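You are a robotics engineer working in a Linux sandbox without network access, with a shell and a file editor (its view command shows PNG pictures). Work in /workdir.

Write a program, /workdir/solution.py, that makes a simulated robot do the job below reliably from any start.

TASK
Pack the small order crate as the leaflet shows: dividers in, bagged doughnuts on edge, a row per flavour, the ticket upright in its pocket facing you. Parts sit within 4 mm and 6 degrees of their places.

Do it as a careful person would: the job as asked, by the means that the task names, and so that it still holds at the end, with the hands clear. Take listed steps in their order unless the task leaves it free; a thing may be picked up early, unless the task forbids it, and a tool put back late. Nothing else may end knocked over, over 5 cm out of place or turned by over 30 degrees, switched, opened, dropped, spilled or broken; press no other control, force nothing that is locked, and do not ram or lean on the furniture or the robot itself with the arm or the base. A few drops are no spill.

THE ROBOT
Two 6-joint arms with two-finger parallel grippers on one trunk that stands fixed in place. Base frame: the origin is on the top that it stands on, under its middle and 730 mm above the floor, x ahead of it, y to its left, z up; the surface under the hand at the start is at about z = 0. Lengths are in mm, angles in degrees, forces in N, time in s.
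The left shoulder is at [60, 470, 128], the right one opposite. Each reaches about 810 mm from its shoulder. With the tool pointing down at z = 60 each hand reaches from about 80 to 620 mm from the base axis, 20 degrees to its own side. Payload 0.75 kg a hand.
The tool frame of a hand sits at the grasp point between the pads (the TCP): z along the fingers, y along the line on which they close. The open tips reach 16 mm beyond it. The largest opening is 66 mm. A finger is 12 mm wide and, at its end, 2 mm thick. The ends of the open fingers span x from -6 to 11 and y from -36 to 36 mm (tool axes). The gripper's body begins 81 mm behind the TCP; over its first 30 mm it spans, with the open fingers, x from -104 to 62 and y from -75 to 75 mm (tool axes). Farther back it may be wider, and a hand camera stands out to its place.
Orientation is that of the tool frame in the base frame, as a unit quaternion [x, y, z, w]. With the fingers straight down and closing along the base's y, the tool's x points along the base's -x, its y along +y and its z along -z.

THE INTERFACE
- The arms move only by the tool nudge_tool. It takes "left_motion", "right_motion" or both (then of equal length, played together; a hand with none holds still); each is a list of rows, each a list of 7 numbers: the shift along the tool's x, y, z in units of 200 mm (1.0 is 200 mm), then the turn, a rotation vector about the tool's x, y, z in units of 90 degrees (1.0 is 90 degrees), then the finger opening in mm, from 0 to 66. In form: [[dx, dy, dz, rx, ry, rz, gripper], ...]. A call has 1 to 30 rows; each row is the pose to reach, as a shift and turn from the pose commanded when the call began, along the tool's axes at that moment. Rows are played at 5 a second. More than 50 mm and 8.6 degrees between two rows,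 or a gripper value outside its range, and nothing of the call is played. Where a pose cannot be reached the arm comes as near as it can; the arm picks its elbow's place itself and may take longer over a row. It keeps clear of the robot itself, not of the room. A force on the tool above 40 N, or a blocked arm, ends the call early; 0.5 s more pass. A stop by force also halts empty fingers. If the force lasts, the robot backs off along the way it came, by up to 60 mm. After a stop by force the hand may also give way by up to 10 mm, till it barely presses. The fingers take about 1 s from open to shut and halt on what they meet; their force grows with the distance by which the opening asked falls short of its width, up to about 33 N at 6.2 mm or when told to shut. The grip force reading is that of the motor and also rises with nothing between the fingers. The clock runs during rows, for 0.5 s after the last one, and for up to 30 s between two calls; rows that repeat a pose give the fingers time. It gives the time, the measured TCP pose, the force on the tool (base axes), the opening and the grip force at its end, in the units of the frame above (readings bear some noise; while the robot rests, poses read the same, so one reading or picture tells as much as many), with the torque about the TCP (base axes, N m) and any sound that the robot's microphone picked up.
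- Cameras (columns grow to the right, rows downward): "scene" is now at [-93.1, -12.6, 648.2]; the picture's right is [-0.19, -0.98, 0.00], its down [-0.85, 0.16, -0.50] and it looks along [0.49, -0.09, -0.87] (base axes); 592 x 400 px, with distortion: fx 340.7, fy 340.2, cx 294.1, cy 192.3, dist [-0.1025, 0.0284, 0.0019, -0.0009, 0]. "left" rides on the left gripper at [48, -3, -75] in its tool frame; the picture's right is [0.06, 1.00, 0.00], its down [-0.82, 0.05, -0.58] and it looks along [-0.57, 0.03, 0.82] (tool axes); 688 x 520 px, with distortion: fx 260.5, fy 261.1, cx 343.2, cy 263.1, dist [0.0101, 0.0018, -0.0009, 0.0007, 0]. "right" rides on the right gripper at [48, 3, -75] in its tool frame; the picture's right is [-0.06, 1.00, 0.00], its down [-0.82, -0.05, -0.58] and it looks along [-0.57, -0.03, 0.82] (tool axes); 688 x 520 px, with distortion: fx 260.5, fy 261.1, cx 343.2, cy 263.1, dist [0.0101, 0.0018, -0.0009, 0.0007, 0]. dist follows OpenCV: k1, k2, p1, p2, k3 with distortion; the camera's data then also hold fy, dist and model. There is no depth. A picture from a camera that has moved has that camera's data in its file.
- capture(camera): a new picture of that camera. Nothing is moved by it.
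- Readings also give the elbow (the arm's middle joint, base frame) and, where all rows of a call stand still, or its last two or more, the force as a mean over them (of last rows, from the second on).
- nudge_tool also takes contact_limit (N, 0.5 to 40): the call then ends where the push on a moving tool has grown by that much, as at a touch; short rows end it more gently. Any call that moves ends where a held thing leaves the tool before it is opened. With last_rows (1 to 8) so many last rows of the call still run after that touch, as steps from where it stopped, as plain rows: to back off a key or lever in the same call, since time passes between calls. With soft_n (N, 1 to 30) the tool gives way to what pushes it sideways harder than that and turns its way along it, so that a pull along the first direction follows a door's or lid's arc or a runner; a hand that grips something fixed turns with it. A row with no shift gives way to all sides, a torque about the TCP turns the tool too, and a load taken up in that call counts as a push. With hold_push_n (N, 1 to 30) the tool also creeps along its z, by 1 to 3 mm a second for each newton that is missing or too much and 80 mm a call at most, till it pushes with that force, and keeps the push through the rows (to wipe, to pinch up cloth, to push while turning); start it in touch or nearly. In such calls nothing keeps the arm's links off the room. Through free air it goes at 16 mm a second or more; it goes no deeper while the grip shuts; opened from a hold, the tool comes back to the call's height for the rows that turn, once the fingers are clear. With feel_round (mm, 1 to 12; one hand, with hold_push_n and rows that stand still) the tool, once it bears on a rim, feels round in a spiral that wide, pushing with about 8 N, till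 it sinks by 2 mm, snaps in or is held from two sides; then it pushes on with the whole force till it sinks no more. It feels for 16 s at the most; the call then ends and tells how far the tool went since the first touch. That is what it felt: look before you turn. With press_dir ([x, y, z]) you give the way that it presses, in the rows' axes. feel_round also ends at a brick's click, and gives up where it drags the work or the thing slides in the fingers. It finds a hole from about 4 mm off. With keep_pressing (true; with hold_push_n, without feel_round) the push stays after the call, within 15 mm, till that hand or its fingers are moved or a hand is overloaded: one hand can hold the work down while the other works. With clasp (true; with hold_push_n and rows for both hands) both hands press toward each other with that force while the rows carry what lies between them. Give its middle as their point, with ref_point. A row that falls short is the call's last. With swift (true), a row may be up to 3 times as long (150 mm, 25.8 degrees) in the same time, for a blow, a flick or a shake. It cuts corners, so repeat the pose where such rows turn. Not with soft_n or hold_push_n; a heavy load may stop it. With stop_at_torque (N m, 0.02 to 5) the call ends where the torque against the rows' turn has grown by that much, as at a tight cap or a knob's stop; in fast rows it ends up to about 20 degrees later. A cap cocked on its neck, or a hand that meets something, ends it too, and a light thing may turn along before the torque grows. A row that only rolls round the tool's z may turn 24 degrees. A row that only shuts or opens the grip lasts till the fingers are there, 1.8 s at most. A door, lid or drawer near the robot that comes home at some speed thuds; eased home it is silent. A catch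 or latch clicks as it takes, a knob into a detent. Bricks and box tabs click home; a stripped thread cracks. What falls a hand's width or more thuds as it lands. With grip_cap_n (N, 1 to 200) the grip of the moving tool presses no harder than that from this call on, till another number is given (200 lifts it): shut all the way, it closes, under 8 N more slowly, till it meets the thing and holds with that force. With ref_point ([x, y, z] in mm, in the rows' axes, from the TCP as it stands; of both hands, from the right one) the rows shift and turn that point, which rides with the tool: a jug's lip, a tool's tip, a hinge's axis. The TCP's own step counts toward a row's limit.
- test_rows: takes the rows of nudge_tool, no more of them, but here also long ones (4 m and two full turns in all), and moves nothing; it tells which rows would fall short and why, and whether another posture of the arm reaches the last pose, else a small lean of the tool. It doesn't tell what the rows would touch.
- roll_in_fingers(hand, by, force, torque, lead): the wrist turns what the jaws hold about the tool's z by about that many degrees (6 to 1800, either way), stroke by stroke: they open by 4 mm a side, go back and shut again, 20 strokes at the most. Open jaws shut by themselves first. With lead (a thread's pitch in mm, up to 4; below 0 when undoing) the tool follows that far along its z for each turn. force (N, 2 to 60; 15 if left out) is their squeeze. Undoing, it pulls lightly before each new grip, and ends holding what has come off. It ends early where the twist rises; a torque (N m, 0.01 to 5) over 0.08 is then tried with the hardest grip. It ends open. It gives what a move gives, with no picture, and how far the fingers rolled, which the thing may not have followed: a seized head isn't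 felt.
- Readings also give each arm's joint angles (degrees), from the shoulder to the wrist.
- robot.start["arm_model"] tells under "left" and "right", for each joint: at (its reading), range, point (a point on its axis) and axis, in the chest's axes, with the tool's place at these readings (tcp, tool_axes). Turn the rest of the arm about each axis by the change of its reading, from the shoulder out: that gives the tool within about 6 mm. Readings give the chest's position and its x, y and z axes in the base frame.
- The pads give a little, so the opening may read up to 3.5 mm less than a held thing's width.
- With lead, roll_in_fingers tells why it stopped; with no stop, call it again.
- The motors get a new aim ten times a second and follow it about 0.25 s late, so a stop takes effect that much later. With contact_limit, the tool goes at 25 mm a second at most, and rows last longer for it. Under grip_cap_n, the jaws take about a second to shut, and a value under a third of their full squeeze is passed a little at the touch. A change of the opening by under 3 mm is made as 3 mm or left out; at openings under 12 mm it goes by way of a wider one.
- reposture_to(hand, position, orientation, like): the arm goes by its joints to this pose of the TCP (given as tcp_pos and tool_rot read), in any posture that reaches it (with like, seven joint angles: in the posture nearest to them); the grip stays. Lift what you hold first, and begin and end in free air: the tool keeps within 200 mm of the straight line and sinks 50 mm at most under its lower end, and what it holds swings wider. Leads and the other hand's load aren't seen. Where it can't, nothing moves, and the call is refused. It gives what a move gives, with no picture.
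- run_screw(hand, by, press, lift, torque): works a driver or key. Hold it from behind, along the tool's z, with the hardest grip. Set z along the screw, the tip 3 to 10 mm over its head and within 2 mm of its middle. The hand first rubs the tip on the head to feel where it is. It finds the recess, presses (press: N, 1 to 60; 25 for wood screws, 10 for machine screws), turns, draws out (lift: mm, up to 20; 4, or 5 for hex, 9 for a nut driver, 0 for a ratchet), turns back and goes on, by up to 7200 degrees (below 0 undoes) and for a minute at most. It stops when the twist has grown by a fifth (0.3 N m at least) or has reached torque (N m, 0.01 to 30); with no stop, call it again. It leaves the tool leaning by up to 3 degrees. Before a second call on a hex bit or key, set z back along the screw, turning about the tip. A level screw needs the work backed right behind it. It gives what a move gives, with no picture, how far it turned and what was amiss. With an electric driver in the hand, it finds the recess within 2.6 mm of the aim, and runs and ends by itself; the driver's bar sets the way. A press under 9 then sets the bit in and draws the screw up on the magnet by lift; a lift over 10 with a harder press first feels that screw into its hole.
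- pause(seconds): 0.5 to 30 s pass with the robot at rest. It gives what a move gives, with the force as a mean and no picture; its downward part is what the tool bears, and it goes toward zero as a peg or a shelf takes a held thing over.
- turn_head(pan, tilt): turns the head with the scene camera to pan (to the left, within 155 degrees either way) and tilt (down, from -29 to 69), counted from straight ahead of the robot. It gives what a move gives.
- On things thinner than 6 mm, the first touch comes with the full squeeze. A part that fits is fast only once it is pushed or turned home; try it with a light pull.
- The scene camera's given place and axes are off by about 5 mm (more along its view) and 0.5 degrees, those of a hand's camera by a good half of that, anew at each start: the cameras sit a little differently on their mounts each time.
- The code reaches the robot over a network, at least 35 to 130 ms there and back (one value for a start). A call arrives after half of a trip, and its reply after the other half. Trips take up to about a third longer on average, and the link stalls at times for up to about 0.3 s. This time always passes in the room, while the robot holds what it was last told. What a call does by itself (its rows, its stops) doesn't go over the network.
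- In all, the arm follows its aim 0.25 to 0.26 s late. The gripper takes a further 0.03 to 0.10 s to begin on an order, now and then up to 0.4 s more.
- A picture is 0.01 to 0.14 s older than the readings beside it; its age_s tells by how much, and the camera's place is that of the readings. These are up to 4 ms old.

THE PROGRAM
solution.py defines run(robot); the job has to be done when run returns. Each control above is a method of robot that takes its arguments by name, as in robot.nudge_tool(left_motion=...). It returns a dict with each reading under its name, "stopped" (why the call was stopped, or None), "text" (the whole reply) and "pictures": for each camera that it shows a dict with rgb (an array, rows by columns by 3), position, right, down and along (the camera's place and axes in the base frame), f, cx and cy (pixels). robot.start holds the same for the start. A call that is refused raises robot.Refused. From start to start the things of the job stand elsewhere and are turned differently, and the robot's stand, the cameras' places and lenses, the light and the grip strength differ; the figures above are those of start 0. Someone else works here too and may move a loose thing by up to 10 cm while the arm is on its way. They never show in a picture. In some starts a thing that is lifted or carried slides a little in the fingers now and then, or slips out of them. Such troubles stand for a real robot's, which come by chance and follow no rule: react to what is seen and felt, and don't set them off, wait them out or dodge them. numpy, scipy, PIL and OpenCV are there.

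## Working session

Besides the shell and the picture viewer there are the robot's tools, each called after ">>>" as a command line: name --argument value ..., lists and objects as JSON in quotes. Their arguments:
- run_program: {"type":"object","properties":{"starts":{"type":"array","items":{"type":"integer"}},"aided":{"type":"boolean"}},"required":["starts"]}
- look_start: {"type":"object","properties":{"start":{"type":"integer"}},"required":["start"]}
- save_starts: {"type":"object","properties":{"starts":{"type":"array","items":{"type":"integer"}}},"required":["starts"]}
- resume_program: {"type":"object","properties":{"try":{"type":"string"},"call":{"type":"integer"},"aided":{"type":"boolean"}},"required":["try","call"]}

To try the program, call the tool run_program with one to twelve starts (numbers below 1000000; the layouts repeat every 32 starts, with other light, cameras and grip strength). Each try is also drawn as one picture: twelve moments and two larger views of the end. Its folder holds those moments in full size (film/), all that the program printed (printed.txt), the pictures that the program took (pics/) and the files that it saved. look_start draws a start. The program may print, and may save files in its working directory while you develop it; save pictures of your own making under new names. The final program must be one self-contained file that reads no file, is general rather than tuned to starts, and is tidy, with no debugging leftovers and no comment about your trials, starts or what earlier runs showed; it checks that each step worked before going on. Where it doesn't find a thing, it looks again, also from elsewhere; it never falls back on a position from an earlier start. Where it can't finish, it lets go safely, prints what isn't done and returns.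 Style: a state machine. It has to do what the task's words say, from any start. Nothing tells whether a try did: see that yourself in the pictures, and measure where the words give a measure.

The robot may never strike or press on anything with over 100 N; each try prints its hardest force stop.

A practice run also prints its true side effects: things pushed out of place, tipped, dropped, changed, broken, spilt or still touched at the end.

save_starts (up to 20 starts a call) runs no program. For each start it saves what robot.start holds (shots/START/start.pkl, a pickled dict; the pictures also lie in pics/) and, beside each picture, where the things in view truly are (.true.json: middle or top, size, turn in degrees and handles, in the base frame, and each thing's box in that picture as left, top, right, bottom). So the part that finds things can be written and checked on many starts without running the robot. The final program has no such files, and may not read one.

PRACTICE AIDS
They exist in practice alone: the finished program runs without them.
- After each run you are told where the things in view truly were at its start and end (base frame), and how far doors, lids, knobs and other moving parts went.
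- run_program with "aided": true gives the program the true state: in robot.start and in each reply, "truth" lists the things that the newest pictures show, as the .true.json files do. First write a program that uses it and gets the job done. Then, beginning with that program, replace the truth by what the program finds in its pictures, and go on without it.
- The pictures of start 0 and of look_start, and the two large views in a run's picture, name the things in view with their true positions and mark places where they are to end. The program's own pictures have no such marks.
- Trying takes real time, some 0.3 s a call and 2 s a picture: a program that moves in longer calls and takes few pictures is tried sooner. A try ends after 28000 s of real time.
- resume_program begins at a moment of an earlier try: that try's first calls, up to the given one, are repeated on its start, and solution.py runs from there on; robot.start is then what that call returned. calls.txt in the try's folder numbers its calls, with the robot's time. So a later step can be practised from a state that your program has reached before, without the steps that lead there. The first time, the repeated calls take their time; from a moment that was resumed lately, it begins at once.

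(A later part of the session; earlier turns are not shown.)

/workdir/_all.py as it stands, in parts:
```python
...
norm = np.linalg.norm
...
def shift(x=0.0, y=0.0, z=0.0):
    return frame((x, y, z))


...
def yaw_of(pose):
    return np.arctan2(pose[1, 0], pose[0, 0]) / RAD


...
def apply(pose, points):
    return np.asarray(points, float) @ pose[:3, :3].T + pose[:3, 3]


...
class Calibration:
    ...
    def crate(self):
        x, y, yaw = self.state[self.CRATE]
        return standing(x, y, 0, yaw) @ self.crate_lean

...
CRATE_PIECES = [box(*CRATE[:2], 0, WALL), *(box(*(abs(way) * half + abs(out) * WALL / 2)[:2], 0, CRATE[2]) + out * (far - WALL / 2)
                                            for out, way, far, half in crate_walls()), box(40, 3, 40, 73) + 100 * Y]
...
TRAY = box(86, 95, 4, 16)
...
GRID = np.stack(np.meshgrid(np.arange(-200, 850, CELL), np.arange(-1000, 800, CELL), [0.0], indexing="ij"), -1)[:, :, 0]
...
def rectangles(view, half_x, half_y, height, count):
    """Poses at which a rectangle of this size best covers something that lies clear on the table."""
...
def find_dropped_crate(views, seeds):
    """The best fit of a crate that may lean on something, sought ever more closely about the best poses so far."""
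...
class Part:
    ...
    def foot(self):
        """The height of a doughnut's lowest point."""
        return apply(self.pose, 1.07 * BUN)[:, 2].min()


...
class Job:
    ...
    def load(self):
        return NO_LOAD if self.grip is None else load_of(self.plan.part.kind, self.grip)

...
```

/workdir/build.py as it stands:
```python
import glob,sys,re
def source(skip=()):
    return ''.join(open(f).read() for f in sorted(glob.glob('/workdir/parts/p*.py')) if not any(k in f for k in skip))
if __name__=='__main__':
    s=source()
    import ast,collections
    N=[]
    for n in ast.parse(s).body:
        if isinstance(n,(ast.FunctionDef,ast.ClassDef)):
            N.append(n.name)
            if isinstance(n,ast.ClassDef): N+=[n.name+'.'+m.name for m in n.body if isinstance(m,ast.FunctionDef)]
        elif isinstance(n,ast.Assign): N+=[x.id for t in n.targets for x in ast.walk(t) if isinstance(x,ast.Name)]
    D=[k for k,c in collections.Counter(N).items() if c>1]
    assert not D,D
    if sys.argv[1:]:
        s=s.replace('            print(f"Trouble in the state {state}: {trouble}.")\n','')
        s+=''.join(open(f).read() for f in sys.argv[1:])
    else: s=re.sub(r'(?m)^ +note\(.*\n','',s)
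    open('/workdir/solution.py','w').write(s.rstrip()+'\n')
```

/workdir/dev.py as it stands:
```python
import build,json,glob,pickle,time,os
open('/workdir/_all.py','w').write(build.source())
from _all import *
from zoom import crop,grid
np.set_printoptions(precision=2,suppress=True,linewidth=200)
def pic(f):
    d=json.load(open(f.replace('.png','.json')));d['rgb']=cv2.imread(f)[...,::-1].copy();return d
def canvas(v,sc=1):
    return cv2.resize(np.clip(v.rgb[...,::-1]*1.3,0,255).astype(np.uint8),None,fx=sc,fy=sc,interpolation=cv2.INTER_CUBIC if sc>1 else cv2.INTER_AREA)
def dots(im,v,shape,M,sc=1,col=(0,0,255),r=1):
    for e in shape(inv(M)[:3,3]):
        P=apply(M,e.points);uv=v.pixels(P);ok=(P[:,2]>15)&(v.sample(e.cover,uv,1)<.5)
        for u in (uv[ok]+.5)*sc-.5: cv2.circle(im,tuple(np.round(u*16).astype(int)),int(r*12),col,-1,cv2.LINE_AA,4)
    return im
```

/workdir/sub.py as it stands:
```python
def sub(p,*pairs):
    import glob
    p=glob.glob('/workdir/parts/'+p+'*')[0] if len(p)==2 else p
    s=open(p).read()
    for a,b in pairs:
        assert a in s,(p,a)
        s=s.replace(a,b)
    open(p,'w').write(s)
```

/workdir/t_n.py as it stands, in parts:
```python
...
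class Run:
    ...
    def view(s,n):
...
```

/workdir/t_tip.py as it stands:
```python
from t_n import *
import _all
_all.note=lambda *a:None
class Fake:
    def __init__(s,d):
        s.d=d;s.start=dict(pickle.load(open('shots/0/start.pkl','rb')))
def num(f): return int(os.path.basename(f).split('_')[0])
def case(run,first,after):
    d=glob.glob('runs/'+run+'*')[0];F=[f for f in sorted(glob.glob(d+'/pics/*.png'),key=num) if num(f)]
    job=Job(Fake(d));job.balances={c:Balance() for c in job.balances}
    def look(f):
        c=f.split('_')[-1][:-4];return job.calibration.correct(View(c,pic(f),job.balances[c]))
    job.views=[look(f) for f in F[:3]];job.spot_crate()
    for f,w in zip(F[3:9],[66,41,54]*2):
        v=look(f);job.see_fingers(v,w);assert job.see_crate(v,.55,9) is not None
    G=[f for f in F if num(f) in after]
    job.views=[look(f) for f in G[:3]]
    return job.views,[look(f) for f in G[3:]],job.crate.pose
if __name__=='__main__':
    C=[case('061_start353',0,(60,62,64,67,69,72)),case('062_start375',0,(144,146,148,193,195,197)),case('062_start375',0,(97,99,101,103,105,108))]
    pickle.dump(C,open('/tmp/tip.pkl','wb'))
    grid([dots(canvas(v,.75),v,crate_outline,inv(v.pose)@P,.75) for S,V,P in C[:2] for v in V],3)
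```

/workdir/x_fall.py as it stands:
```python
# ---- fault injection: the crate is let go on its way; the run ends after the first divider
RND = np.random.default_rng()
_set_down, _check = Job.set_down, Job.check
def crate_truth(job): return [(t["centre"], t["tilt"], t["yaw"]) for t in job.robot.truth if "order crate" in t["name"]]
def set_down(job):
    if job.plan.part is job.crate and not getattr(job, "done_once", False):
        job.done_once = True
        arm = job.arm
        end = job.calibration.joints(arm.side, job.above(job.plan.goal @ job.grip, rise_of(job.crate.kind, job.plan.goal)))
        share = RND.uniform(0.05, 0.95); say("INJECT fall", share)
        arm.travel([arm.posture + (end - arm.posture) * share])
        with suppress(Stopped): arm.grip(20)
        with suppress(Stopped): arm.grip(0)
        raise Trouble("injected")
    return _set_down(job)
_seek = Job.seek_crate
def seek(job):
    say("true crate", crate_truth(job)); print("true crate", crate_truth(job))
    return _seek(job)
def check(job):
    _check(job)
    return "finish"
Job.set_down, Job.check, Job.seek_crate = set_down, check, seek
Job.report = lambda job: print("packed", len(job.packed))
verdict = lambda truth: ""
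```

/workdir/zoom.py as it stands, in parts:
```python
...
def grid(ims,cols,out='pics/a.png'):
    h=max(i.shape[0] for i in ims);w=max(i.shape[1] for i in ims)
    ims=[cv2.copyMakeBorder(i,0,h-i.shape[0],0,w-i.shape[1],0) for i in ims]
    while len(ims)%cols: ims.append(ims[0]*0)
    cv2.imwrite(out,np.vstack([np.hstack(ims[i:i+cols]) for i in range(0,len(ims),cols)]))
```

>>> run_program --starts '[353,0,3,4,5,21,23,24]' --aided true

```text
start 353: the program ran to its end; ended at 308 s after 110 calls; force stops 0; side effects: none; picture: runs/063_start353/film.png
truly, at the start (base frame, mm): small order crate middle [221.0, 17.0, 37.0], turned -179.0 degrees; sealed strawberry doughnut middle [62.0, 320.0, 36.0], turned -88.0 degrees; sealed strawberry doughnut middle [454.0, 363.0, 36.0], turned -175.0 degrees; sealed strawberry doughnut middle [298.0, -228.0, 40.0], turned -94.0 degrees; sealed chocolate doughnut middle [51.0, 187.0, 36.0], turned 42.0 degrees; sealed chocolate doughnut middle [422.0, 293.0, 36.0], turned -16.0 degrees; sealed chocolate doughnut middle [98.0, -141.0, 36.0], turned 147.0 degrees; sealed pineapple doughnut middle [278.0, 269.0, 40.0], turned -90.0 degrees; sealed pineapple doughnut middle [53.0, -293.0, 36.0], turned 79.0 degrees; sealed pineapple doughnut middle [418.0, -214.0, 36.0], turned 100.0 degrees; crate divider middle [313.0, -418.0, 46.0], turned -85.0 degrees; crate divider middle [316.0, -458.0, 46.0], turned -85.0 degrees; order ticket middle [255.0, 420.0, 39.0], turned -104.0 degrees; divider holder middle [315.0, -438.0, 13.0], turned -85.0 degrees; sealed blueberry doughnut middle [278.0, 185.0, 40.0], turned -90.0 degrees; sealed blueberry doughnut middle [349.0, -316.0, 40.0], turned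 -94.0 degrees
truly, at the end (base frame, mm): small order crate middle [275.0, -19.0, 37.0], turned -90.0 degrees; sealed strawberry doughnut middle [62.0, 320.0, 36.0], turned -88.0 degrees; sealed strawberry doughnut middle [454.0, 363.0, 36.0], turned -175.0 degrees; sealed strawberry doughnut middle [298.0, -228.0, 40.0], turned -94.0 degrees; sealed chocolate doughnut middle [51.0, 187.0, 36.0], turned 42.0 degrees; sealed chocolate doughnut middle [422.0, 293.0, 36.0], turned -16.0 degrees; sealed chocolate doughnut middle [98.0, -141.0, 36.0], turned 147.0 degrees; sealed pineapple doughnut middle [278.0, 269.0, 40.0], turned -90.0 degrees; sealed pineapple doughnut middle [53.0, -293.0, 36.0], turned 79.0 degrees; sealed pineapple doughnut middle [418.0, -214.0, 36.0], turned 100.0 degrees; crate divider middle [313.0, -418.0, 46.0], turned -85.0 degrees; crate divider middle [271.0, 23.0, 42.0], turned -90.0 degrees; order ticket middle [255.0, 420.0, 39.0], turned -104.0 degrees; divider holder middle [315.0, -438.0, 13.0], turned -85.0 degrees; sealed blueberry doughnut middle [349.0, -316.0, 40.0], turned -94.0 degrees; ticket holder middle [255.0, 420.0, 12.0], turned -104.0 degrees
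[42] TROUBLE set_down: injected
true crate [([280.0, -33.0, 45.0], 3, -122.0)]
packed 1

cpu 101

start 0: the program ran to its end; ended at 298 s after 107 calls; force stops 0; side effects: none; picture: runs/063_start0/film.png
truly, at the start (base frame, mm): small order crate middle [377.0, -121.0, 37.0], turned -1.0 degrees; sealed strawberry doughnut middle [173.0, 273.0, 36.0], turned 36.0 degrees; sealed strawberry doughnut middle [187.0, -7.0, 36.0], turned -21.0 degrees; sealed strawberry doughnut middle [345.0, -287.0, 40.0], turned -89.0 degrees; sealed chocolate doughnut middle [464.0, 123.0, 36.0], turned -135.0 degrees; sealed chocolate doughnut middle [385.0, 135.0, 40.0], turned -90.0 degrees; sealed chocolate doughnut middle [310.0, -578.0, 36.0], turned 148.0 degrees; sealed pineapple doughnut middle [451.0, 339.0, 36.0], turned -1.0 degrees; sealed pineapple doughnut middle [166.0, -147.0, 36.0], turned -153.0 degrees; sealed pineapple doughnut middle [119.0, -338.0, 36.0], turned -62.0 degrees; crate divider middle [315.0, -459.0, 46.0], turned -100.0 degrees; crate divider middle [307.0, -498.0, 46.0], turned -100.0 degrees; order ticket middle [229.0, 370.0, 39.0], turned -112.0 degrees; piston middle [448.0, 500.0, 62.0], turned -90.0 degrees; return spring middle [378.0, 500.0, 15.0], turned -90.0 degrees; sealed blueberry doughnut middle [403.0, -370.0, 40.0], turned -89.0 degrees
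truly, at the end (base frame, mm): small order crate middle [366.0, -71.0, 37.0], turned -90.0 degrees; sealed strawberry doughnut middle [173.0, 273.0, 36.0], turned 36.0 degrees; sealed strawberry doughnut middle [187.0, -7.0, 36.0], turned -21.0 degrees; sealed strawberry doughnut middle [345.0, -288.0, 40.0], turned -89.0 degrees; sealed chocolate doughnut middle [464.0, 123.0, 36.0], turned -135.0 degrees; sealed chocolate doughnut middle [385.0, 135.0, 40.0], turned -90.0 degrees; sealed chocolate doughnut middle [310.0, -578.0, 36.0], turned 148.0 degrees; sealed pineapple doughnut middle [166.0, -147.0, 36.0], turned -153.0 degrees; sealed pineapple doughnut middle [119.0, -338.0, 36.0], turned -62.0 degrees; crate divider middle [315.0, -459.0, 46.0], turned -100.0 degrees; crate divider middle [362.0, -112.0, 42.0], turned 90.0 degrees; sealed blueberry doughnut middle [403.0, -371.0, 40.0], turned -89.0 degrees; divider holder middle [311.0, -479.0, 13.0], turned -100.0 degrees; ribbed steel tray middle [345.0, -330.0, 8.0], turned -89.0 degrees; ticket holder middle [229.0, 370.0, 12.0], turned -112.0 degrees; ribbed steel tray middle [328.0, 177.0, 8.0], turned -90.0 degrees
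[39] TROUBLE set_down: injected
true crate [([373.0, -82.0, 37.0], 0, -50.0)]
packed 1

cpu 131

start 3: the program ran to its end; ended at 305 s after 112 calls; force stops 0; side effects: none; picture: runs/063_start3/film.png
truly, at the start (base frame, mm): small order crate middle [212.0, -173.0, 37.0], turned 178.0 degrees; sealed strawberry doughnut middle [117.0, 122.0, 36.0], turned 103.0 degrees; sealed strawberry doughnut middle [196.0, 241.0, 36.0], turned -63.0 degrees; sealed strawberry doughnut middle [462.0, -361.0, 36.0], turned -45.0 degrees; sealed chocolate doughnut middle [271.0, 119.0, 40.0], turned -90.0 degrees; sealed chocolate doughnut middle [504.0, 133.0, 36.0], turned -103.0 degrees; sealed chocolate doughnut middle [141.0, -345.0, 36.0], turned -17.0 degrees; sealed pineapple doughnut middle [129.0, 15.0, 36.0], turned -54.0 degrees; sealed pineapple doughnut middle [419.0, -232.0, 36.0], turned 125.0 degrees; sealed pineapple doughnut middle [328.0, -459.0, 40.0], turned -90.0 degrees; crate divider middle [264.0, -593.0, 46.0], turned -120.0 degrees; crate divider middle [245.0, -628.0, 46.0], turned -120.0 degrees; order ticket middle [328.0, 226.0, 39.0], turned -109.0 degrees; pump barrel middle [448.0, 480.0, 38.0], turned -90.0 degrees; piston middle [448.0, 400.0, 62.0], turned -90.0 degrees; sealed blueberry doughnut middle [385.0, -459.0, 40.0], turned -90.0 degrees
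truly, at the end (base frame, mm): small order crate middle [256.0, -168.0, 37.0], turned -90.0 degrees; sealed strawberry doughnut middle [117.0, 122.0, 36.0], turned 103.0 degrees; sealed strawberry doughnut middle [196.0, 241.0, 36.0], turned -63.0 degrees; sealed strawberry doughnut middle [462.0, -361.0, 36.0], turned -45.0 degrees; sealed chocolate doughnut middle [271.0, 119.0, 40.0], turned -90.0 degrees; sealed chocolate doughnut middle [504.0, 133.0, 36.0], turned -103.0 degrees; sealed chocolate doughnut middle [141.0, -345.0, 36.0], turned -17.0 degrees; sealed pineapple doughnut middle [129.0, 15.0, 36.0], turned -54.0 degrees; sealed pineapple doughnut middle [430.0, -228.0, 36.0], turned 89.0 degrees; sealed pineapple doughnut middle [328.0, -459.0, 40.0], turned -90.0 degrees; crate divider middle [254.0, -126.0, 42.0], turned 90.0 degrees; crate divider middle [245.0, -628.0, 46.0], turned -120.0 degrees; order ticket middle [328.0, 226.0, 39.0], turned -109.0 degrees; sealed blueberry doughnut middle [385.0, -459.0, 40.0], turned -90.0 degrees; piston middle [448.0, 400.0, 62.0], turned -90.0 degrees; return spring middle [378.0, 400.0, 15.0], turned -90.0 degrees
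[41] TROUBLE set_down: injected
true crate [([232.0, -181.0, 37.0], 0, -153.0)]
packed 1

cpu 131

start 4: the program ran to its end; ended at 806 s after 281 calls; force stops 0; side effects: none; picture: runs/063_start4/film.png
truly, at the start (base frame, mm): small order crate middle [369.0, -141.0, 37.0], turned 174.0 degrees; sealed strawberry doughnut middle [108.0, -65.0, 36.0], turned 22.0 degrees; sealed strawberry doughnut middle [499.0, 102.0, 36.0], turned -117.0 degrees; sealed strawberry doughnut middle [354.0, -331.0, 40.0], turned -79.0 degrees; sealed chocolate doughnut middle [156.0, 40.0, 36.0], turned 176.0 degrees; sealed chocolate doughnut middle [160.0, -174.0, 36.0], turned 63.0 degrees; sealed chocolate doughnut middle [133.0, -313.0, 36.0], turned 98.0 degrees; sealed pineapple doughnut middle [358.0, 265.0, 36.0], turned 71.0 degrees; sealed pineapple doughnut middle [298.0, -342.0, 40.0], turned -79.0 degrees; sealed pineapple doughnut middle [370.0, -414.0, 40.0], turned -79.0 degrees; crate divider middle [243.0, -545.0, 46.0], turned -64.0 degrees; crate divider middle [260.0, -581.0, 46.0], turned -64.0 degrees; order ticket middle [275.0, 260.0, 39.0], turned -98.0 degrees; pump barrel middle [448.0, 480.0, 38.0], turned -90.0 degrees; piston middle [448.0, 400.0, 62.0], turned -90.0 degrees; sealed blueberry doughnut middle [426.0, -403.0, 40.0], turned -79.0 degrees
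truly, at the end (base frame, mm): small order crate middle [348.0, -143.0, 53.0], turned -137.0 degrees; sealed strawberry doughnut middle [108.0, -65.0, 36.0], turned 22.0 degrees; sealed strawberry doughnut middle [499.0, 102.0, 36.0], turned -117.0 degrees; sealed strawberry doughnut middle [354.0, -331.0, 40.0], turned -79.0 degrees; sealed chocolate doughnut middle [156.0, 40.0, 36.0], turned 176.0 degrees; sealed chocolate doughnut middle [159.0, -174.0, 36.0], turned 68.0 degrees; sealed chocolate doughnut middle [133.0, -313.0, 36.0], turned 98.0 degrees; sealed pineapple doughnut middle [358.0, 265.0, 36.0], turned 71.0 degrees; sealed pineapple doughnut middle [298.0, -342.0, 40.0], turned -79.0 degrees; sealed pineapple doughnut middle [370.0, -414.0, 40.0], turned -79.0 degrees; crate divider middle [243.0, -545.0, 46.0], turned -64.0 degrees; crate divider middle [260.0, -581.0, 46.0], turned -64.0 degrees; order ticket middle [275.0, 260.0, 39.0], turned -98.0 degrees; leaflet middle [617.0, 665.0, 133.0], turned -90.0 degrees; pump barrel middle [448.0, 480.0, 38.0], turned -90.0 degrees; sealed blueberry doughnut middle [426.0, -403.0, 40.0], turned -79.0 degrees
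[40] TROUBLE set_down: injected
true crate [([348.0, -143.0, 53.0], 0, -137.0)]
[56] TROUBLE seek_crate: the crate is not in sight
true crate [([348.0, -143.0, 53.0], 0, -137.0)]
[69] TROUBLE seek_crate: the crate is not in sight
true crate [([348.0, -143.0, 53.0], 0, -137.0)]
[122] TROUBLE seek_crate: the crate is not in sight
true crate [([348.0, -143.0, 53.0], 0, -137.0)]
[174] TROUBLE seek_crate: the crate is not in sight
true crate [([348.0, -143.0, 53.0], 0, -137.0)]
[228] TROUBLE seek_crate: the crate is not in sight
true crate [([348.0, -143.0, 53.0], 0, -137.0)]
[281] TROUBLE seek_crate: the crate is not in sight
^^^^^^^^^^^^^^^^
SystemError: dev limit


cpu 222

start 5: the program ran to its end; ended at 300 s after 109 calls; force stops 0; side effects: none; picture: runs/063_start5/film.png
truly, at the start (base frame, mm): small order crate middle [337.0, -84.0, 37.0], turned 84.0 degrees; sealed strawberry doughnut middle [390.0, 172.0, 40.0], turned 83.0 degrees; sealed strawberry doughnut middle [83.0, 161.0, 36.0], turned 62.0 degrees; sealed strawberry doughnut middle [85.0, -305.0, 36.0], turned -73.0 degrees; sealed chocolate doughnut middle [271.0, 219.0, 40.0], turned -90.0 degrees; sealed chocolate doughnut middle [480.0, 190.0, 36.0], turned 16.0 degrees; sealed chocolate doughnut middle [349.0, -361.0, 40.0], turned -91.0 degrees; sealed pineapple doughnut middle [293.0, 419.0, 36.0], turned 22.0 degrees; sealed pineapple doughnut middle [350.0, -277.0, 40.0], turned -91.0 degrees; sealed pineapple doughnut middle [121.0, -168.0, 36.0], turned -29.0 degrees; crate divider middle [322.0, -484.0, 46.0], turned -106.0 degrees; crate divider middle [311.0, -523.0, 46.0], turned -106.0 degrees; order ticket middle [398.0, 344.0, 39.0], turned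 -92.0 degrees; piston middle [448.0, 500.0, 62.0], turned -90.0 degrees; return spring middle [378.0, 500.0, 15.0], turned -90.0 degrees; plunger knob middle [316.0, 500.0, 15.0], turned -90.0 degrees
truly, at the end (base frame, mm): small order crate middle [304.0, -68.0, 37.0], turned -89.0 degrees; sealed strawberry doughnut middle [390.0, 172.0, 40.0], turned 83.0 degrees; sealed strawberry doughnut middle [83.0, 161.0, 36.0], turned 62.0 degrees; sealed strawberry doughnut middle [85.0, -305.0, 36.0], turned -73.0 degrees; sealed chocolate doughnut middle [271.0, 219.0, 40.0], turned -90.0 degrees; sealed chocolate doughnut middle [480.0, 190.0, 36.0], turned 16.0 degrees; sealed chocolate doughnut middle [349.0, -364.0, 40.0], turned -87.0 degrees; sealed pineapple doughnut middle [346.0, -288.0, 40.0], turned -85.0 degrees; sealed pineapple doughnut middle [97.0, -193.0, 36.0], turned -109.0 degrees; crate divider middle [301.0, -26.0, 42.0], turned -89.0 degrees; crate divider middle [311.0, -523.0, 46.0], turned -106.0 degrees; order ticket middle [398.0, 344.0, 39.0], turned -92.0 degrees; sealed blueberry doughnut middle [463.0, -363.0, 40.0], turned -91.0 degrees; divider holder middle [316.0, -504.0, 13.0], turned -106.0 degrees; ticket holder middle [398.0, 344.0, 12.0], turned -92.0 degrees; ribbed steel tray middle [407.0, -320.0, 8.0], turned -91.0 degrees
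[40] TROUBLE set_down: injected
true crate [([326.0, -137.0, 46.0], 4, 159.0)]
packed 1

cpu 96

start 21: the program ran to its end; ended at 320 s after 113 calls; force stops 0; side effects: none; picture: runs/063_start21/film.png
truly, at the start (base frame, mm): small order crate middle [280.0, -26.0, 37.0], turned -167.0 degrees; sealed strawberry doughnut middle [403.0, 230.0, 36.0], turned 101.0 degrees; sealed strawberry doughnut middle [41.0, 172.0, 36.0], turned 1.0 degrees; sealed strawberry doughnut middle [147.0, -324.0, 36.0], turned -153.0 degrees; sealed chocolate doughnut middle [221.0, 269.0, 40.0], turned -90.0 degrees; sealed chocolate doughnut middle [120.0, 322.0, 36.0], turned -156.0 degrees; sealed chocolate doughnut middle [74.0, -214.0, 36.0], turned -1.0 degrees; sealed pineapple doughnut middle [278.0, 269.0, 40.0], turned -90.0 degrees; sealed pineapple doughnut middle [272.0, -218.0, 40.0], turned -94.0 degrees; sealed pineapple doughnut middle [324.0, -305.0, 40.0], turned -94.0 degrees; crate divider middle [415.0, -430.0, 46.0], turned -125.0 degrees; crate divider middle [392.0, -463.0, 46.0], turned -125.0 degrees; order ticket middle [333.0, 382.0, 39.0], turned -74.0 degrees; sealed blueberry doughnut middle [278.0, 185.0, 40.0], turned -90.0 degrees; leaflet middle [558.0, -5.0, 133.0], turned -88.0 degrees; ribbed steel tray middle [278.0, 227.0, 8.0], turned -90.0 degrees
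truly, at the end (base frame, mm): small order crate middle [256.0, -12.0, 37.0], turned -90.0 degrees; sealed strawberry doughnut middle [403.0, 230.0, 36.0], turned 101.0 degrees; sealed strawberry doughnut middle [41.0, 172.0, 36.0], turned 1.0 degrees; sealed strawberry doughnut middle [147.0, -324.0, 36.0], turned -153.0 degrees; sealed chocolate doughnut middle [221.0, 269.0, 40.0], turned -90.0 degrees; sealed chocolate doughnut middle [120.0, 322.0, 36.0], turned -156.0 degrees; sealed chocolate doughnut middle [74.0, -214.0, 36.0], turned -1.0 degrees; sealed pineapple doughnut middle [278.0, 269.0, 40.0], turned -90.0 degrees; sealed pineapple doughnut middle [273.0, -219.0, 40.0], turned -97.0 degrees; sealed pineapple doughnut middle [324.0, -306.0, 40.0], turned -94.0 degrees; crate divider middle [415.0, -430.0, 46.0], turned -125.0 degrees; crate divider middle [253.0, -54.0, 42.0], turned 90.0 degrees; order ticket middle [333.0, 382.0, 39.0], turned -74.0 degrees; divider holder middle [403.0, -446.0, 13.0], turned -125.0 degrees; sealed blueberry doughnut middle [380.0, -309.0, 40.0], turned -94.0 degrees; ticket holder middle [333.0, 382.0, 12.0], turned -74.0 degrees
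[40] TROUBLE set_down: injected
true crate [([286.0, -40.0, 45.0], 3, -140.0)]
packed 1

cpu 104

start 23: the program ran to its end; ended at 294 s after 110 calls; force stops 0; side effects: none; picture: runs/063_start23/film.png
truly, at the start (base frame, mm): small order crate middle [180.0, -279.0, 37.0], turned -17.0 degrees; sealed strawberry doughnut middle [409.0, -247.0, 36.0], turned 42.0 degrees; sealed strawberry doughnut middle [504.0, -53.0, 36.0], turned -76.0 degrees; sealed strawberry doughnut middle [365.0, -479.0, 40.0], turned -85.0 degrees; sealed chocolate doughnut middle [180.0, 141.0, 36.0], turned 109.0 degrees; sealed chocolate doughnut middle [108.0, -84.0, 36.0], turned -33.0 degrees; sealed chocolate doughnut middle [315.0, -567.0, 40.0], turned -85.0 degrees; sealed pineapple doughnut middle [418.0, -168.0, 36.0], turned -173.0 degrees; sealed pineapple doughnut middle [423.0, -354.0, 36.0], turned -162.0 degrees; sealed pineapple doughnut middle [199.0, -515.0, 36.0], turned 56.0 degrees; crate divider middle [237.0, -689.0, 46.0], turned -87.0 degrees; crate divider middle [239.0, -729.0, 46.0], turned -87.0 degrees; order ticket middle [308.0, 183.0, 39.0], turned -81.0 degrees; sealed blueberry doughnut middle [429.0, -558.0, 40.0], turned -85.0 degrees; pump barrel middle [448.0, 380.0, 38.0], turned -90.0 degrees; ribbed steel tray middle [369.0, -521.0, 8.0], turned -85.0 degrees
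truly, at the end (base frame, mm): small order crate middle [262.0, -248.0, 37.0], turned -90.0 degrees; sealed strawberry doughnut middle [409.0, -247.0, 36.0], turned 42.0 degrees; sealed strawberry doughnut middle [504.0, -53.0, 36.0], turned -76.0 degrees; sealed strawberry doughnut middle [365.0, -479.0, 40.0], turned -85.0 degrees; sealed chocolate doughnut middle [180.0, 141.0, 36.0], turned 109.0 degrees; sealed chocolate doughnut middle [108.0, -84.0, 36.0], turned -33.0 degrees; sealed chocolate doughnut middle [315.0, -567.0, 40.0], turned -85.0 degrees; sealed pineapple doughnut middle [418.0, -168.0, 36.0], turned -173.0 degrees; sealed pineapple doughnut middle [423.0, -354.0, 36.0], turned -162.0 degrees; sealed pineapple doughnut middle [199.0, -515.0, 36.0], turned 56.0 degrees; crate divider middle [259.0, -207.0, 42.0], turned 90.0 degrees; crate divider middle [239.0, -730.0, 46.0], turned -87.0 degrees; order ticket middle [308.0, 183.0, 39.0], turned -81.0 degrees; sealed blueberry doughnut middle [429.0, -558.0, 40.0], turned -85.0 degrees; ribbed steel tray middle [369.0, -521.0, 8.0], turned -85.0 degrees; leaflet middle [597.0, -331.0, 133.0], turned -90.0 degrees
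[42] TROUBLE set_down: injected
true crate [([227.0, -246.0, 45.0], 3, -74.0)]
packed 1

cpu 92

start 24: the program ran to its end; ended at 301 s after 108 calls; force stops 0; side effects: none; picture: runs/063_start24/film.png
truly, at the start (base frame, mm): small order crate middle [203.0, -9.0, 37.0], turned 87.0 degrees; sealed strawberry doughnut middle [472.0, 187.0, 36.0], turned -112.0 degrees; sealed strawberry doughnut middle [377.0, 61.0, 36.0], turned -33.0 degrees; sealed strawberry doughnut middle [466.0, -63.0, 36.0], turned 89.0 degrees; sealed chocolate doughnut middle [251.0, 382.0, 36.0], turned -92.0 degrees; sealed chocolate doughnut middle [428.0, 419.0, 36.0], turned 138.0 degrees; sealed chocolate doughnut middle [137.0, -203.0, 36.0], turned 79.0 degrees; sealed pineapple doughnut middle [109.0, 208.0, 36.0], turned 17.0 degrees; sealed pineapple doughnut middle [475.0, -272.0, 36.0], turned -9.0 degrees; sealed pineapple doughnut middle [382.0, -85.0, 36.0], turned -128.0 degrees; crate divider middle [377.0, -431.0, 46.0], turned -115.0 degrees; crate divider middle [360.0, -467.0, 46.0], turned -115.0 degrees; order ticket middle [324.0, 430.0, 39.0], turned -90.0 degrees; sealed blueberry doughnut middle [328.0, 185.0, 40.0], turned -90.0 degrees; ribbed steel tray middle [328.0, 227.0, 8.0], turned -90.0 degrees; ribbed steel tray middle [328.0, -267.0, 8.0], turned -90.0 degrees
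truly, at the end (base frame, mm): small order crate middle [224.0, 6.0, 37.0], turned -90.0 degrees; sealed strawberry doughnut middle [472.0, 187.0, 36.0], turned -112.0 degrees; sealed strawberry doughnut middle [377.0, 61.0, 36.0], turned -33.0 degrees; sealed strawberry doughnut middle [466.0, -63.0, 36.0], turned 89.0 degrees; sealed chocolate doughnut middle [251.0, 382.0, 36.0], turned -92.0 degrees; sealed chocolate doughnut middle [428.0, 419.0, 36.0], turned 138.0 degrees; sealed chocolate doughnut middle [137.0, -203.0, 36.0], turned 79.0 degrees; sealed pineapple doughnut middle [109.0, 208.0, 36.0], turned 17.0 degrees; sealed pineapple doughnut middle [475.0, -272.0, 36.0], turned -9.0 degrees; sealed pineapple doughnut middle [382.0, -85.0, 36.0], turned -128.0 degrees; crate divider middle [221.0, -35.0, 42.0], turned 89.0 degrees; crate divider middle [360.0, -467.0, 46.0], turned -115.0 degrees; order ticket middle [324.0, 430.0, 39.0], turned -90.0 degrees; divider holder middle [369.0, -449.0, 13.0], turned -115.0 degrees; sealed blueberry doughnut middle [385.0, -309.0, 40.0], turned -90.0 degrees; ticket holder middle [324.0, 430.0, 12.0], turned -90.0 degrees
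[39] TROUBLE set_down: injected
true crate [([195.0, 68.0, 47.0], 4, 20.0)]
packed 1

cpu 97
```

```bash
cd /workdir && export OMP_NUM_THREADS=1 OPENBLAS_NUM_THREADS=1; for s in 353 0 3 4 5 21 23 24; do echo == $s; sed -n '/INJECT/,$p' runs/063_start$s/notes.txt | grep "dropped\|plan crate\|\] crate\|grasp" | head -7 | cut -c1-170 | sed 's/np.float64//g;s/\(\.[0-9][0-9]\)[0-9]*/\1/g'; done; ls runs/063_start4/pics | grep png | sed -n 15,28p | tr '\n' ' '
```

```text
== 353
[58] dropped ((0.67), array([276.2, -31.5,   8.2]), array([-2.6, -1.4]), (58.00), [np.float32(-0.94), np.float32(-0.73
[58] plan crate [276.2 -31.5] right lean 0 True grasp rest 1 cost 0.1 [270. -20.] true-err [ 0.7 -0.5  8.2  0. ] tilt 3
[60] crate right 0.82 [-0.1 -0.5 -0.6 -0.2  0.  -0. ]
[63] crate right 0.67 [ 1.2 -0.7 -0.1 -0.  -0.  -0.2]
[68] grasp 2.7
[80] crate right 0.77 [-0.   1.1  0.1  0.   0.  -0.1]
[80] plan divider [ 314.  -451.6] right lean 0 True grasp rest 1 cost 0.0 the left divider true-err [-1.5  6.5  0.  -0.5] tilt 0
== 0
[55] dropped ((0.64), array([368.7, -83. ,   0.4]), array([ 0. , -0.1]), (130.42), [np.float32(-0.97), np.float32(-0.71
[55] plan crate [368.7 -83. ] right lean 0 True grasp rest 1 cost 1.9 [360. -70.] true-err [-2.  -0.5  0.   0.4] tilt 0
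[57] crate right 0.83 [-0.3  0.7  1.1  0.3  0.1  0. ]
[60] crate right 0.54 [ 0.  -0.3  0.3  0.1  0.   0. ]
[60] crate right 0.53 [ 0.1 -1.8  0.1  0.   0.  -0.3]
[65] grasp 2.5
[77] crate right 0.71 [ 0.1  0.9 -0.   0.  -0.  -0.1]
== 3
[57] dropped ((0.68), array([ 237.7, -179. ,   -0.2]), array([-0.1,  0.1]), (26.70), [np.float32(-0.99), np.float32(-0
[57] plan crate [ 237.7 -179. ] right lean 0 True grasp rest 1 cost 2.5 [ 260. -170.] true-err [-6.   4.3  0.  -0.3] tilt 0
[59] crate right 0.82 [ 0.4 -0.5  0.1  0.  -0.  -0. ]
[62] crate right 0.71 [ 0.   0.4 -0.2 -0.1 -0.   0. ]
[67] grasp 2.5
[79] crate right 0.78 [ 0.3 -0.1 -0.3 -0.  -0.  -0.1]
[79] plan divider [ 266.6 -593.7] right lean 0 True grasp rest 1 cost 0.0 the left divider true-err [-2.6 -0.7  0.  -0.1] tilt 0
== 4
[56] dropped ((0.24), array([519.8, 633.6, 102.3]), array([-45.2,  -2.7]), (41.60), [np.float32(0.0), np.float32(0.0), np.f
[69] dropped ((0.28), array([478.5, 636.3, 104.9]), array([-10.9,  49.3]), (84.69), [np.float32(0.0), np.float32(0.0), np.flo
[122] dropped ((0.20), array([529.9, 600.2, 154.4]), array([-46.2, -33.2]), (16.42), [np.float32(0.0), np.float32(0.0), np
[174] dropped ((0.13), array([-279.6,   -6.3,  103.4]), array([ 25.5, -30.1]), (39.77), [np.float32(0.0), np.float32(0.0),
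[228] dropped ((0.19), array([623.7, 598.3,  84.7]), array([ -1.2, -50.8]), (90.94), [np.float32(0.0), np.float32(0.0), np.fl
[281] dropped ((0.21), array([583.8, 598.4,  82.1]), array([-3.1, 48.9]), (83.09), [np.float32(0.0), np.float32(0.0), np.fl
== 5
[56] dropped ((0.69), array([ 326.4, -135.1,    8.5]), array([-1.3,  3.6]), (158.34), [np.float32(0.89), np.float32(0.9
[56] plan crate [ 326.4 -135.1] right lean 0 True grasp rest 1 cost 1.0 [300. -70.] true-err [ 0.4  1.6  8.5 -0.7] tilt 4
[58] crate right 0.77 [ 0.7 -0.8  0.4  0.   0.   0.1]
[61] crate right 0.52 [-0.3  0.3  0.8  0.1  0.1 -0.1]
[61] crate right 0.52 [-0.4  0.3  0.7  0.1  0.1 -0.2]
[66] grasp 2.4
[77] crate right 0.78 [-1.6 -0.3 -0.4 -0.  -0.  -0. ]
== 21
[56] dropped ((0.64), array([282.3, -36.3,   8.5]), array([-1.9, -2.3]), (40.23), [np.float32(-0.99), np.float32(-0.89
[56] plan crate [282.3 -36.3] left lean 0 True grasp rest 1 cost 0.1 [250. -10.] true-err [ 0.5 -1.7  8.5  0.3] tilt 3
[60] crate left 0.85 [ 0.5 -0.4  0.1  0.  -0.1  0. ]
[63] crate left 0.87 [ 0.1 -0.9  0.1  0.  -0.   0. ]
[68] grasp 2.4
[79] crate left 0.81 [-0.2  0.8 -0.4 -0.  -0.   0.2]
[79] plan divider [ 428.3 -487.7] right lean 0 True grasp rest 1 cost 0.0 the right divider true-err [-43.9  -0.6   0.   -1.6] tilt 0
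== 23
[58] dropped ((0.71), array([ 218.2, -244.3,    8.8]), array([ 2.8, -1.7]), (105.09), [np.float32(-0.99), np.float32(-0
[58] plan crate [ 218.2 -244.3] right lean 0 True grasp rest 1 cost 5.4 [ 250. -250.] true-err [-4.  -4.5  8.8 -0.9] tilt 3
[60] crate right 0.84 [-0.2  0.7 -0.  -0.   0.1  0.1]
[63] crate right 0.80 [ 0.5 -1.1  0.1 -0.   0.  -0.1]
[68] grasp 2.7
[79] crate right 0.77 [ 0.8  0.4  0.7  0.1  0.  -0.1]
[79] plan divider [ 231.7 -683.6] right lean 0 True grasp rest 1 cost 0.0 the left divider true-err [ 5.1 -5.7  0.  -0.8] tilt 0
== 24
[56] dropped ((0.66), array([194.5,  69.9,  10.8]), array([1.5, 4.2]), (20.62), [np.float32(0.93), np.float32(0.94
[56] plan crate [194.5  69.9] left lean 0 True grasp rest 1 cost 2.3 [220.  10.] true-err [ 0.2  5.4 10.8  0.7] tilt 4
[58] crate left 0.66 [-0.1 -1.2 -0.3 -0.1  0.  -0. ]
[61] crate left 0.57 [-0.3  0.  -0.4 -0.   0.  -0. ]
[66] grasp 2.5
[77] crate left 0.72 [-0.3 -0.2 -0.   0.   0.   0. ]
[77] plan divider [ 373.2 -427.6] right lean 0 True grasp rest 1 cost 0.0 the right divider true-err [ 4.9 -1.4  0.  -0.2] tilt 0
059_scene.png 061_scene.png 063_scene.png 066_left.png 068_left.png 070_left.png 074_scene.png 076_scene.png 078_scene.png 081_left.png 083_left.png 085_left.png 089_scene.png 091_scene.png 
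```

```bash
cd /workdir && export OMP_NUM_THREADS=1 OPENBLAS_NUM_THREADS=1 && cat > t_tip3.py <<'E'
from t_tip import *
from multiprocessing import Pool
def one(s):
    d=f'063_start{s}/';F=[num(f) for f in sorted(glob.glob('runs/'+d+'pics/*.png'),key=num) if num(f)]
    try: return case(d,0,F[11:17])
    except AssertionError: print('skip',s)
if __name__=='__main__':
    with Pool(2) as p: C=[c for c in p.map(one,(4,353,0,3,5,21,23,24)) if c]
    pickle.dump(C+pickle.load(open('/tmp/tip.pkl','rb')),open('/tmp/tip2.pkl','wb'))
    S,V,P=C[0]
    for v in S: print([(p[:2,3].tolist(),round(yaw_of(p))) for p in rectangles(v,130,102,70,3)])
    grid([canvas(S[0],1.5)],1)
E
python t_tip3.py
```

```text
multiprocessing.pool.RemoteTraceback: 
"""
Traceback (most recent call last):
  File "/workdir/t_tip3.py", line 5, in one
    try: return case(d,0,F[11:17])
                ~~~~^^^^^^^^^^^^^^
  File "/workdir/t_tip.py", line 13, in case
    job.views=[look(f) for f in F[:3]];job.spot_crate()
                                       ~~~~~~~~~~~~~~^^
  File "/workdir/_all.py", line 1865, in spot_crate
    raise Trouble("the crate is not in sight")
_all.Trouble: the crate is not in sight
"""

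The above exception was the direct cause of the following exception:

Traceback (most recent call last):
  File "/workdir/t_tip3.py", line 8, in <module>
    with Pool(2) as p: C=[c for c in p.map(one,(4,353,0,3,5,21,23,24)) if c]
                                     ~~~~~^^^^^^^^^^^^^^^^^^^^^^^^^^^^
_all.Trouble: the crate is not in sight
```

View /workdir/pics/a.png

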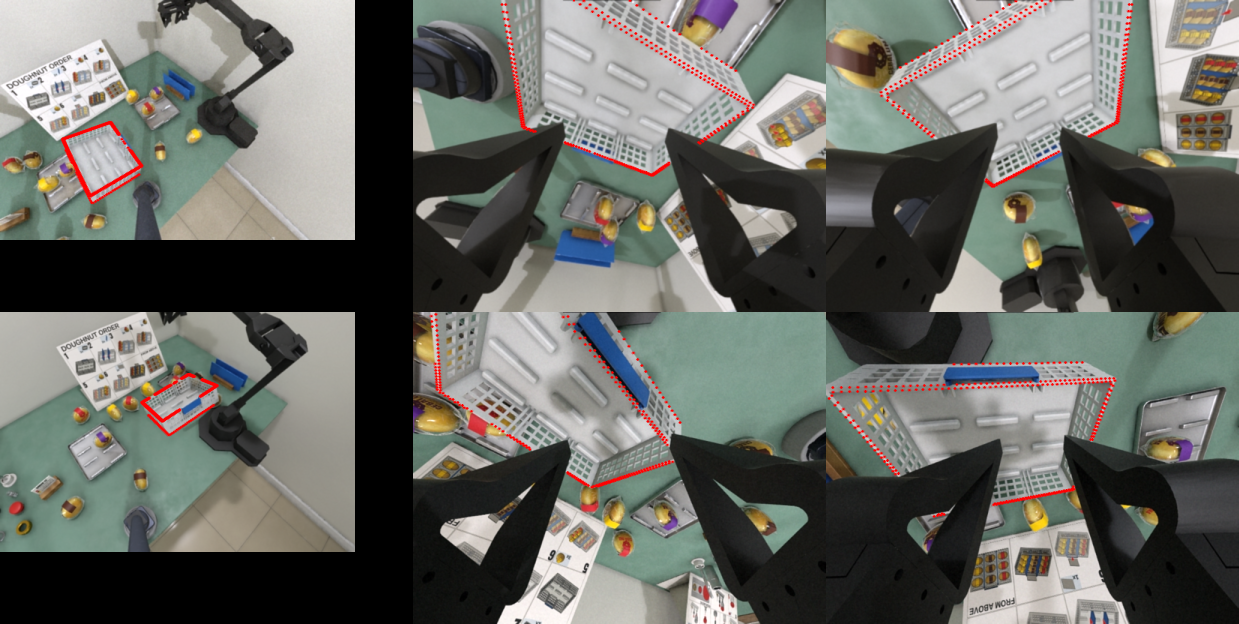

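```bash
cd /workdir && export OMP_NUM_THREADS=1 OPENBLAS_NUM_THREADS=1 && ls runs/063_start4/pics | grep png | head -22 | tr '\n' ' '; echo; for s in 4 353 0 3 5 21 23 24; do head -2 runs/063_start$s/notes.txt | tr '\n' ' '; echo; done; python - <<'E'
from t_n import *
R=Run('063_start4');N=sorted(R.files);print([(n,R.files[n][0]) for n in N[:17]])
for n in N[:3]+N[11:14]:
    v=R.view(n);print(n,[(*p[:2,3].astype(int).tolist(),round(yaw_of(p))) for p in rectangles(v,130,102,70,3)])
grid([canvas(R.view(N[11]),1.5)],1)
E
```

```text
000_left.png 000_right.png 000_scene.png 007_scene.png 009_scene.png 011_scene.png 014_right.png 016_right.png 019_right.png 025_left.png 028_left.png 030_left.png 035_right.png 038_right.png 059_scene.png 061_scene.png 063_scene.png 066_left.png 068_left.png 070_left.png 074_scene.png 076_scene.png 
[10] crate scene 0.53 [0.1 0.8 5.5 0.1 0.3 0.1] [12] fingers 0.90 
[11] crate scene 0.48 [-0.   0.1  2.3  0.  -0.1  0.1] [13] fingers 0.85 
[10] crate scene 0.49 [-0.2 -0.8  4.4 -0.  -0.2 -0.2] [12] fingers 0.90 
[10] crate scene 0.56 [-0.3  0.4  0.4  0.  -0.1  0.1] [12] fingers 0.93 
[10] crate scene 0.47 [-0.3 -0.   1.4 -0.  -0.1 -0.3] [12] fingers 0.86 
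[11] crate scene 0.55 [-1.3 -1.1  5.1 -0.1 -0.2 -0.3] [13] fingers 0.91 
[10] crate scene 0.54 [-0.   0.2 -2.  -0.  -0.1 -0. ] [12] fingers 0.92 
[10] crate scene 0.50 [-0.2  0.9  6.5 -0.3  0.   0.1] [12] fingers 0.84 
[(6, 'scene'), (8, 'scene'), (10, 'scene'), (12, 'right'), (14, 'right'), (16, 'right'), (20, 'left'), (22, 'left'), (24, 'left'), (27, 'right'), (30, 'right'), (46, 'scene'), (48, 'scene'), (50, 'scene'), (52, 'left'), (54, 'left'), (56, 'left')]
6 [(550, 540, 80), (350, -140, 0), (590, 520, 0)]
8 [(-200, 180, 0), (-200, 240, 0), (-200, 640, 0)]
10 [(820, 200, 130), (280, 230, 40), (820, -90, 40)]
46 [(550, 540, 80), (590, 520, 0), (0, 430, 10)]
48 [(-200, 180, 0), (-200, 240, 0), (-200, 640, 0)]
50 [(-200, -180, 0), (-200, -240, 0), (-200, -300, 0)]
```

```bash
cd /workdir && export OMP_NUM_THREADS=1 OPENBLAS_NUM_THREADS=1 && grep -n "rectangles(\|^TRAY" parts/*.py && python - <<'E'
from sub import sub
sub('p5',
('''def rectangles(view, half_x, half_y, height, count):
    """Poses at which a rectangle of this size best covers something that lies clear on the table."""''',
'''def rectangles(view, half_x, half_y, height, count, near=None):
    """Poses, anywhere or `near` another, at which a rectangle of this size best covers something that lies clear on the table."""'''),
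('''    scores, poses = np.array(scores), []
    for _ in range(count):
        k, i, j''','''    scores, poses = np.array(scores), []
    if near is not None:
        scores *= norm(GRID[::2, ::2, :2] - near[:2, 3], axis=-1) < 200
    for _ in range(count):
        k, i, j'''),
('''def find_crate(view):''','''def find_crate(view, near):'''),
('rectangles(view, 130, 102, 45, 8)]','rectangles(view, 130, 102, 45, 8, near)]'),
('''        resting = [shift(z=-apply(pose, CRATE_PIECES[0])[:, 2].min()) @ pose for pose in tipped]''',
'''        resting = [shift(z=random.choice((0, TRAY[-1, 2])) - apply(pose, CRATE_PIECES[0])[:, 2].min()) @ pose for pose in tipped]'''),
('a crate that may lean on something,','a crate that may lean on something or rest on trays,'))
sub('p8',
('pose = find_crate(view)','pose = find_crate(view, before if self.calibrated else None)'),
('''        self.crate.pose = find_dropped_crate(head_views, [seed for view in head_views for seed in rectangles(view, 130, 102, 70, 3)]).pose
''','''        seeds = [seed for view in head_views for seed in rectangles(view, 130, 102, 70, 6, self.calibration.crate())]
        self.crate.pose = find_dropped_crate(head_views, seeds).pose
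'''))
E
sed -i "s#d=glob.glob('runs/'+run+'\*')\[0\]#d='runs/'+run#" t_tip.py && python t_tip3.py >/dev/null; cat > t_tip4.py <<'E'
from t_n import *
from multiprocessing import Pool
C=pickle.load(open('/tmp/tip2.pkl','rb'))
def one(k):
    S,V,P=C[k];o=''
    for _ in range(3):
        f=find_dropped_crate(S,[p for v in S for p in rectangles(v,130,102,70,6,P)]);o+='| %3.0f %s %s %d '%(f.score,f.pose[:3,3].round(),(f.pose[2,:2]*57).round(),yaw_of(f.pose)%180)
    return o
with Pool(2) as p:
    for o in p.imap(one,range(len(C))): print(o)
E
python t_tip4.py
```

```text
parts/p4_shapes.py:111:TRAY = box(86, 95, 4, 16)
parts/p5_search.py:45:def rectangles(view, half_x, half_y, height, count):
parts/p5_search.py:63:    fits = [locate(view, crate_outline, seed, on_table(12, 5)) for seed in rectangles(view, 130, 102, 45, 8)]
parts/p5_search.py:173:    seeds = [seed for seed in rectangles(view, 86, 95, 10, 20) if 170 < gap(seed, crate) < 450]
parts/p8_job.py:435:        self.crate.pose = find_dropped_crate(head_views, [seed for view in head_views for seed in rectangles(view, 130, 102, 70, 3)]).pose
| 528 [ 349. -139.   15.] [ 0. -0.] 42 | 528 [ 349. -139.   15.] [ 0. -0.] 42 | 528 [ 349. -139.   15.] [ 0. -0.] 42 
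| 393 [278. -32.   5.] [-3. -1.] 58 | 393 [278. -32.   5.] [-3. -1.] 58 | 391 [278. -32.   5.] [-3. -1.] 58 
| 572 [369. -81.   2.] [-0. -0.] 130 | 571 [369. -81.   2.] [-0. -0.] 130 | 575 [369. -81.   2.] [-0. -0.] 130 
| 397 [ 243. -182.  -13.] [ 1. -1.] 26 | 398 [ 244. -182.  -13.] [ 1. -1.] 26 | 397 [ 243. -182.  -13.] [ 1. -1.] 26 
| 259 [ 322. -133.    6.] [0. 3.] 158 | 259 [ 322. -133.    6.] [0. 3.] 158 | 261 [ 322. -133.    6.] [0. 3.] 158 
| 598 [284. -38.   9.] [-3. -3.] 40 | 599 [284. -38.   9.] [-3. -3.] 40 | 599 [284. -38.   9.] [-3. -3.] 40 
| 308 [ 218. -243.   10.] [ 4. -1.] 105 | 309 [ 218. -243.   11.] [ 4. -1.] 105 | 308 [ 218. -244.   10.] [ 4. -1.] 105 
| 328 [191.  66.  19.] [0. 3.] 20 | 318 [191.  66.  18.] [0. 2.] 20 | 318 [191.  66.  18.] [0. 2.] 20 
| 388 [219.  63.  32.] [-0. 22.] 178 | 388 [219.  63.  32.] [-0. 22.] 178 | 388 [219.  63.  32.] [-0. 22.] 178 
| 182 [ 186. -364.  108.] [-8. 25.] 82 | 178 [ 179. -335.  112.] [-29. -10.] 164 | 174 [ 189. -365.  110.] [-9. 27.] 81 
| 286 [ 156. -264.    4.] [1. 2.] 162 | 289 [ 155. -263.    4.] [1. 2.] 162 | 288 [ 156. -263.    4.] [1. 2.] 162 
```

```bash
cd /workdir && export OMP_NUM_THREADS=1 OPENBLAS_NUM_THREADS=1 && python - <<'E'
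from sub import sub
sub('p5',
('''    def best_of(candidates, count):
        return sorted(candidates, key=lambda f: -f.score)[:count]
''','''    def foot(pose):
        return apply(pose, CRATE_PIECES[0])[:, 2].min()

    def best_of(candidates, count):
        return sorted(candidates, key=lambda f: (foot(f.pose) / 5) ** 2 - f.score)[:count]
'''),
('- apply(pose, CRATE_PIECES[0])[:, 2].min()) @ pose','- foot(pose)) @ pose'))
E
python t_tip4.py; cp -r parts parts_v10; sed -i 's/share = RND.uniform(0.05, 0.95); say("INJECT fall", share)/share, off = RND.uniform(0.05, 0.95), RND.normal(0, 30, 2); say("INJECT fall", share, off)/; s/        with suppress(Stopped): arm.grip(20)/        arm.glide(shift(*off) @ arm.tool)\n        with suppress(Stopped): arm.grip(20)/' x_fall.py; python build.py x_dev.py x_fall.py
```

```text
| 529 [ 349. -139.   15.] [ 0. -0.] 42 | 528 [ 349. -139.   15.] [ 0. -0.] 42 | 528 [ 349. -139.   15.] [ 0. -0.] 42 
| 392 [278. -32.   5.] [-3. -1.] 58 | 394 [278. -31.   5.] [-2. -1.] 58 | 392 [278. -32.   5.] [-3. -1.] 58 
| 572 [369. -81.   2.] [-0. -0.] 130 | 572 [369. -81.   2.] [-0. -0.] 130 | 573 [369. -81.   2.] [-0. -0.] 130 
| 396 [ 243. -182.  -13.] [ 1. -1.] 26 | 397 [ 243. -182.  -13.] [ 1. -1.] 26 | 398 [ 242. -182.  -11.] [ 0. -1.] 26 
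| 259 [ 322. -133.    6.] [0. 3.] 158 | 259 [ 322. -133.    6.] [0. 3.] 158 | 258 [ 321. -133.    6.] [0. 3.] 158 
| 602 [283. -38.  10.] [-3. -3.] 40 | 599 [284. -38.  10.] [-3. -3.] 40 | 599 [284. -38.   9.] [-3. -3.] 40 
| 308 [ 218. -244.   10.] [ 4. -1.] 105 | 307 [ 218. -243.   11.] [ 4. -1.] 105 | 310 [ 218. -243.   11.] [ 4. -1.] 105 
| 318 [192.  65.  18.] [0. 2.] 20 | 321 [191.  66.  18.] [0. 2.] 20 | 321 [191.  66.  18.] [0. 2.] 20 
| 388 [219.  63.  32.] [-0. 22.] 178 | 388 [219.  63.  32.] [  0. -22.] 178 | 388 [219.  63.  32.] [-0. 22.] 178 
| 165 [ 222. -382.   56.] [-5. 22.] 83 | 168 [ 222. -382.   56.] [-5. 22.] 83 | 167 [ 222. -382.   56.] [-5. 22.] 83 
| 287 [ 156. -263.    4.] [1. 2.] 162 | 286 [ 155. -262.    5.] [1. 1.] 162 | 289 [ 155. -263.    4.] [1. 2.] 162 
```

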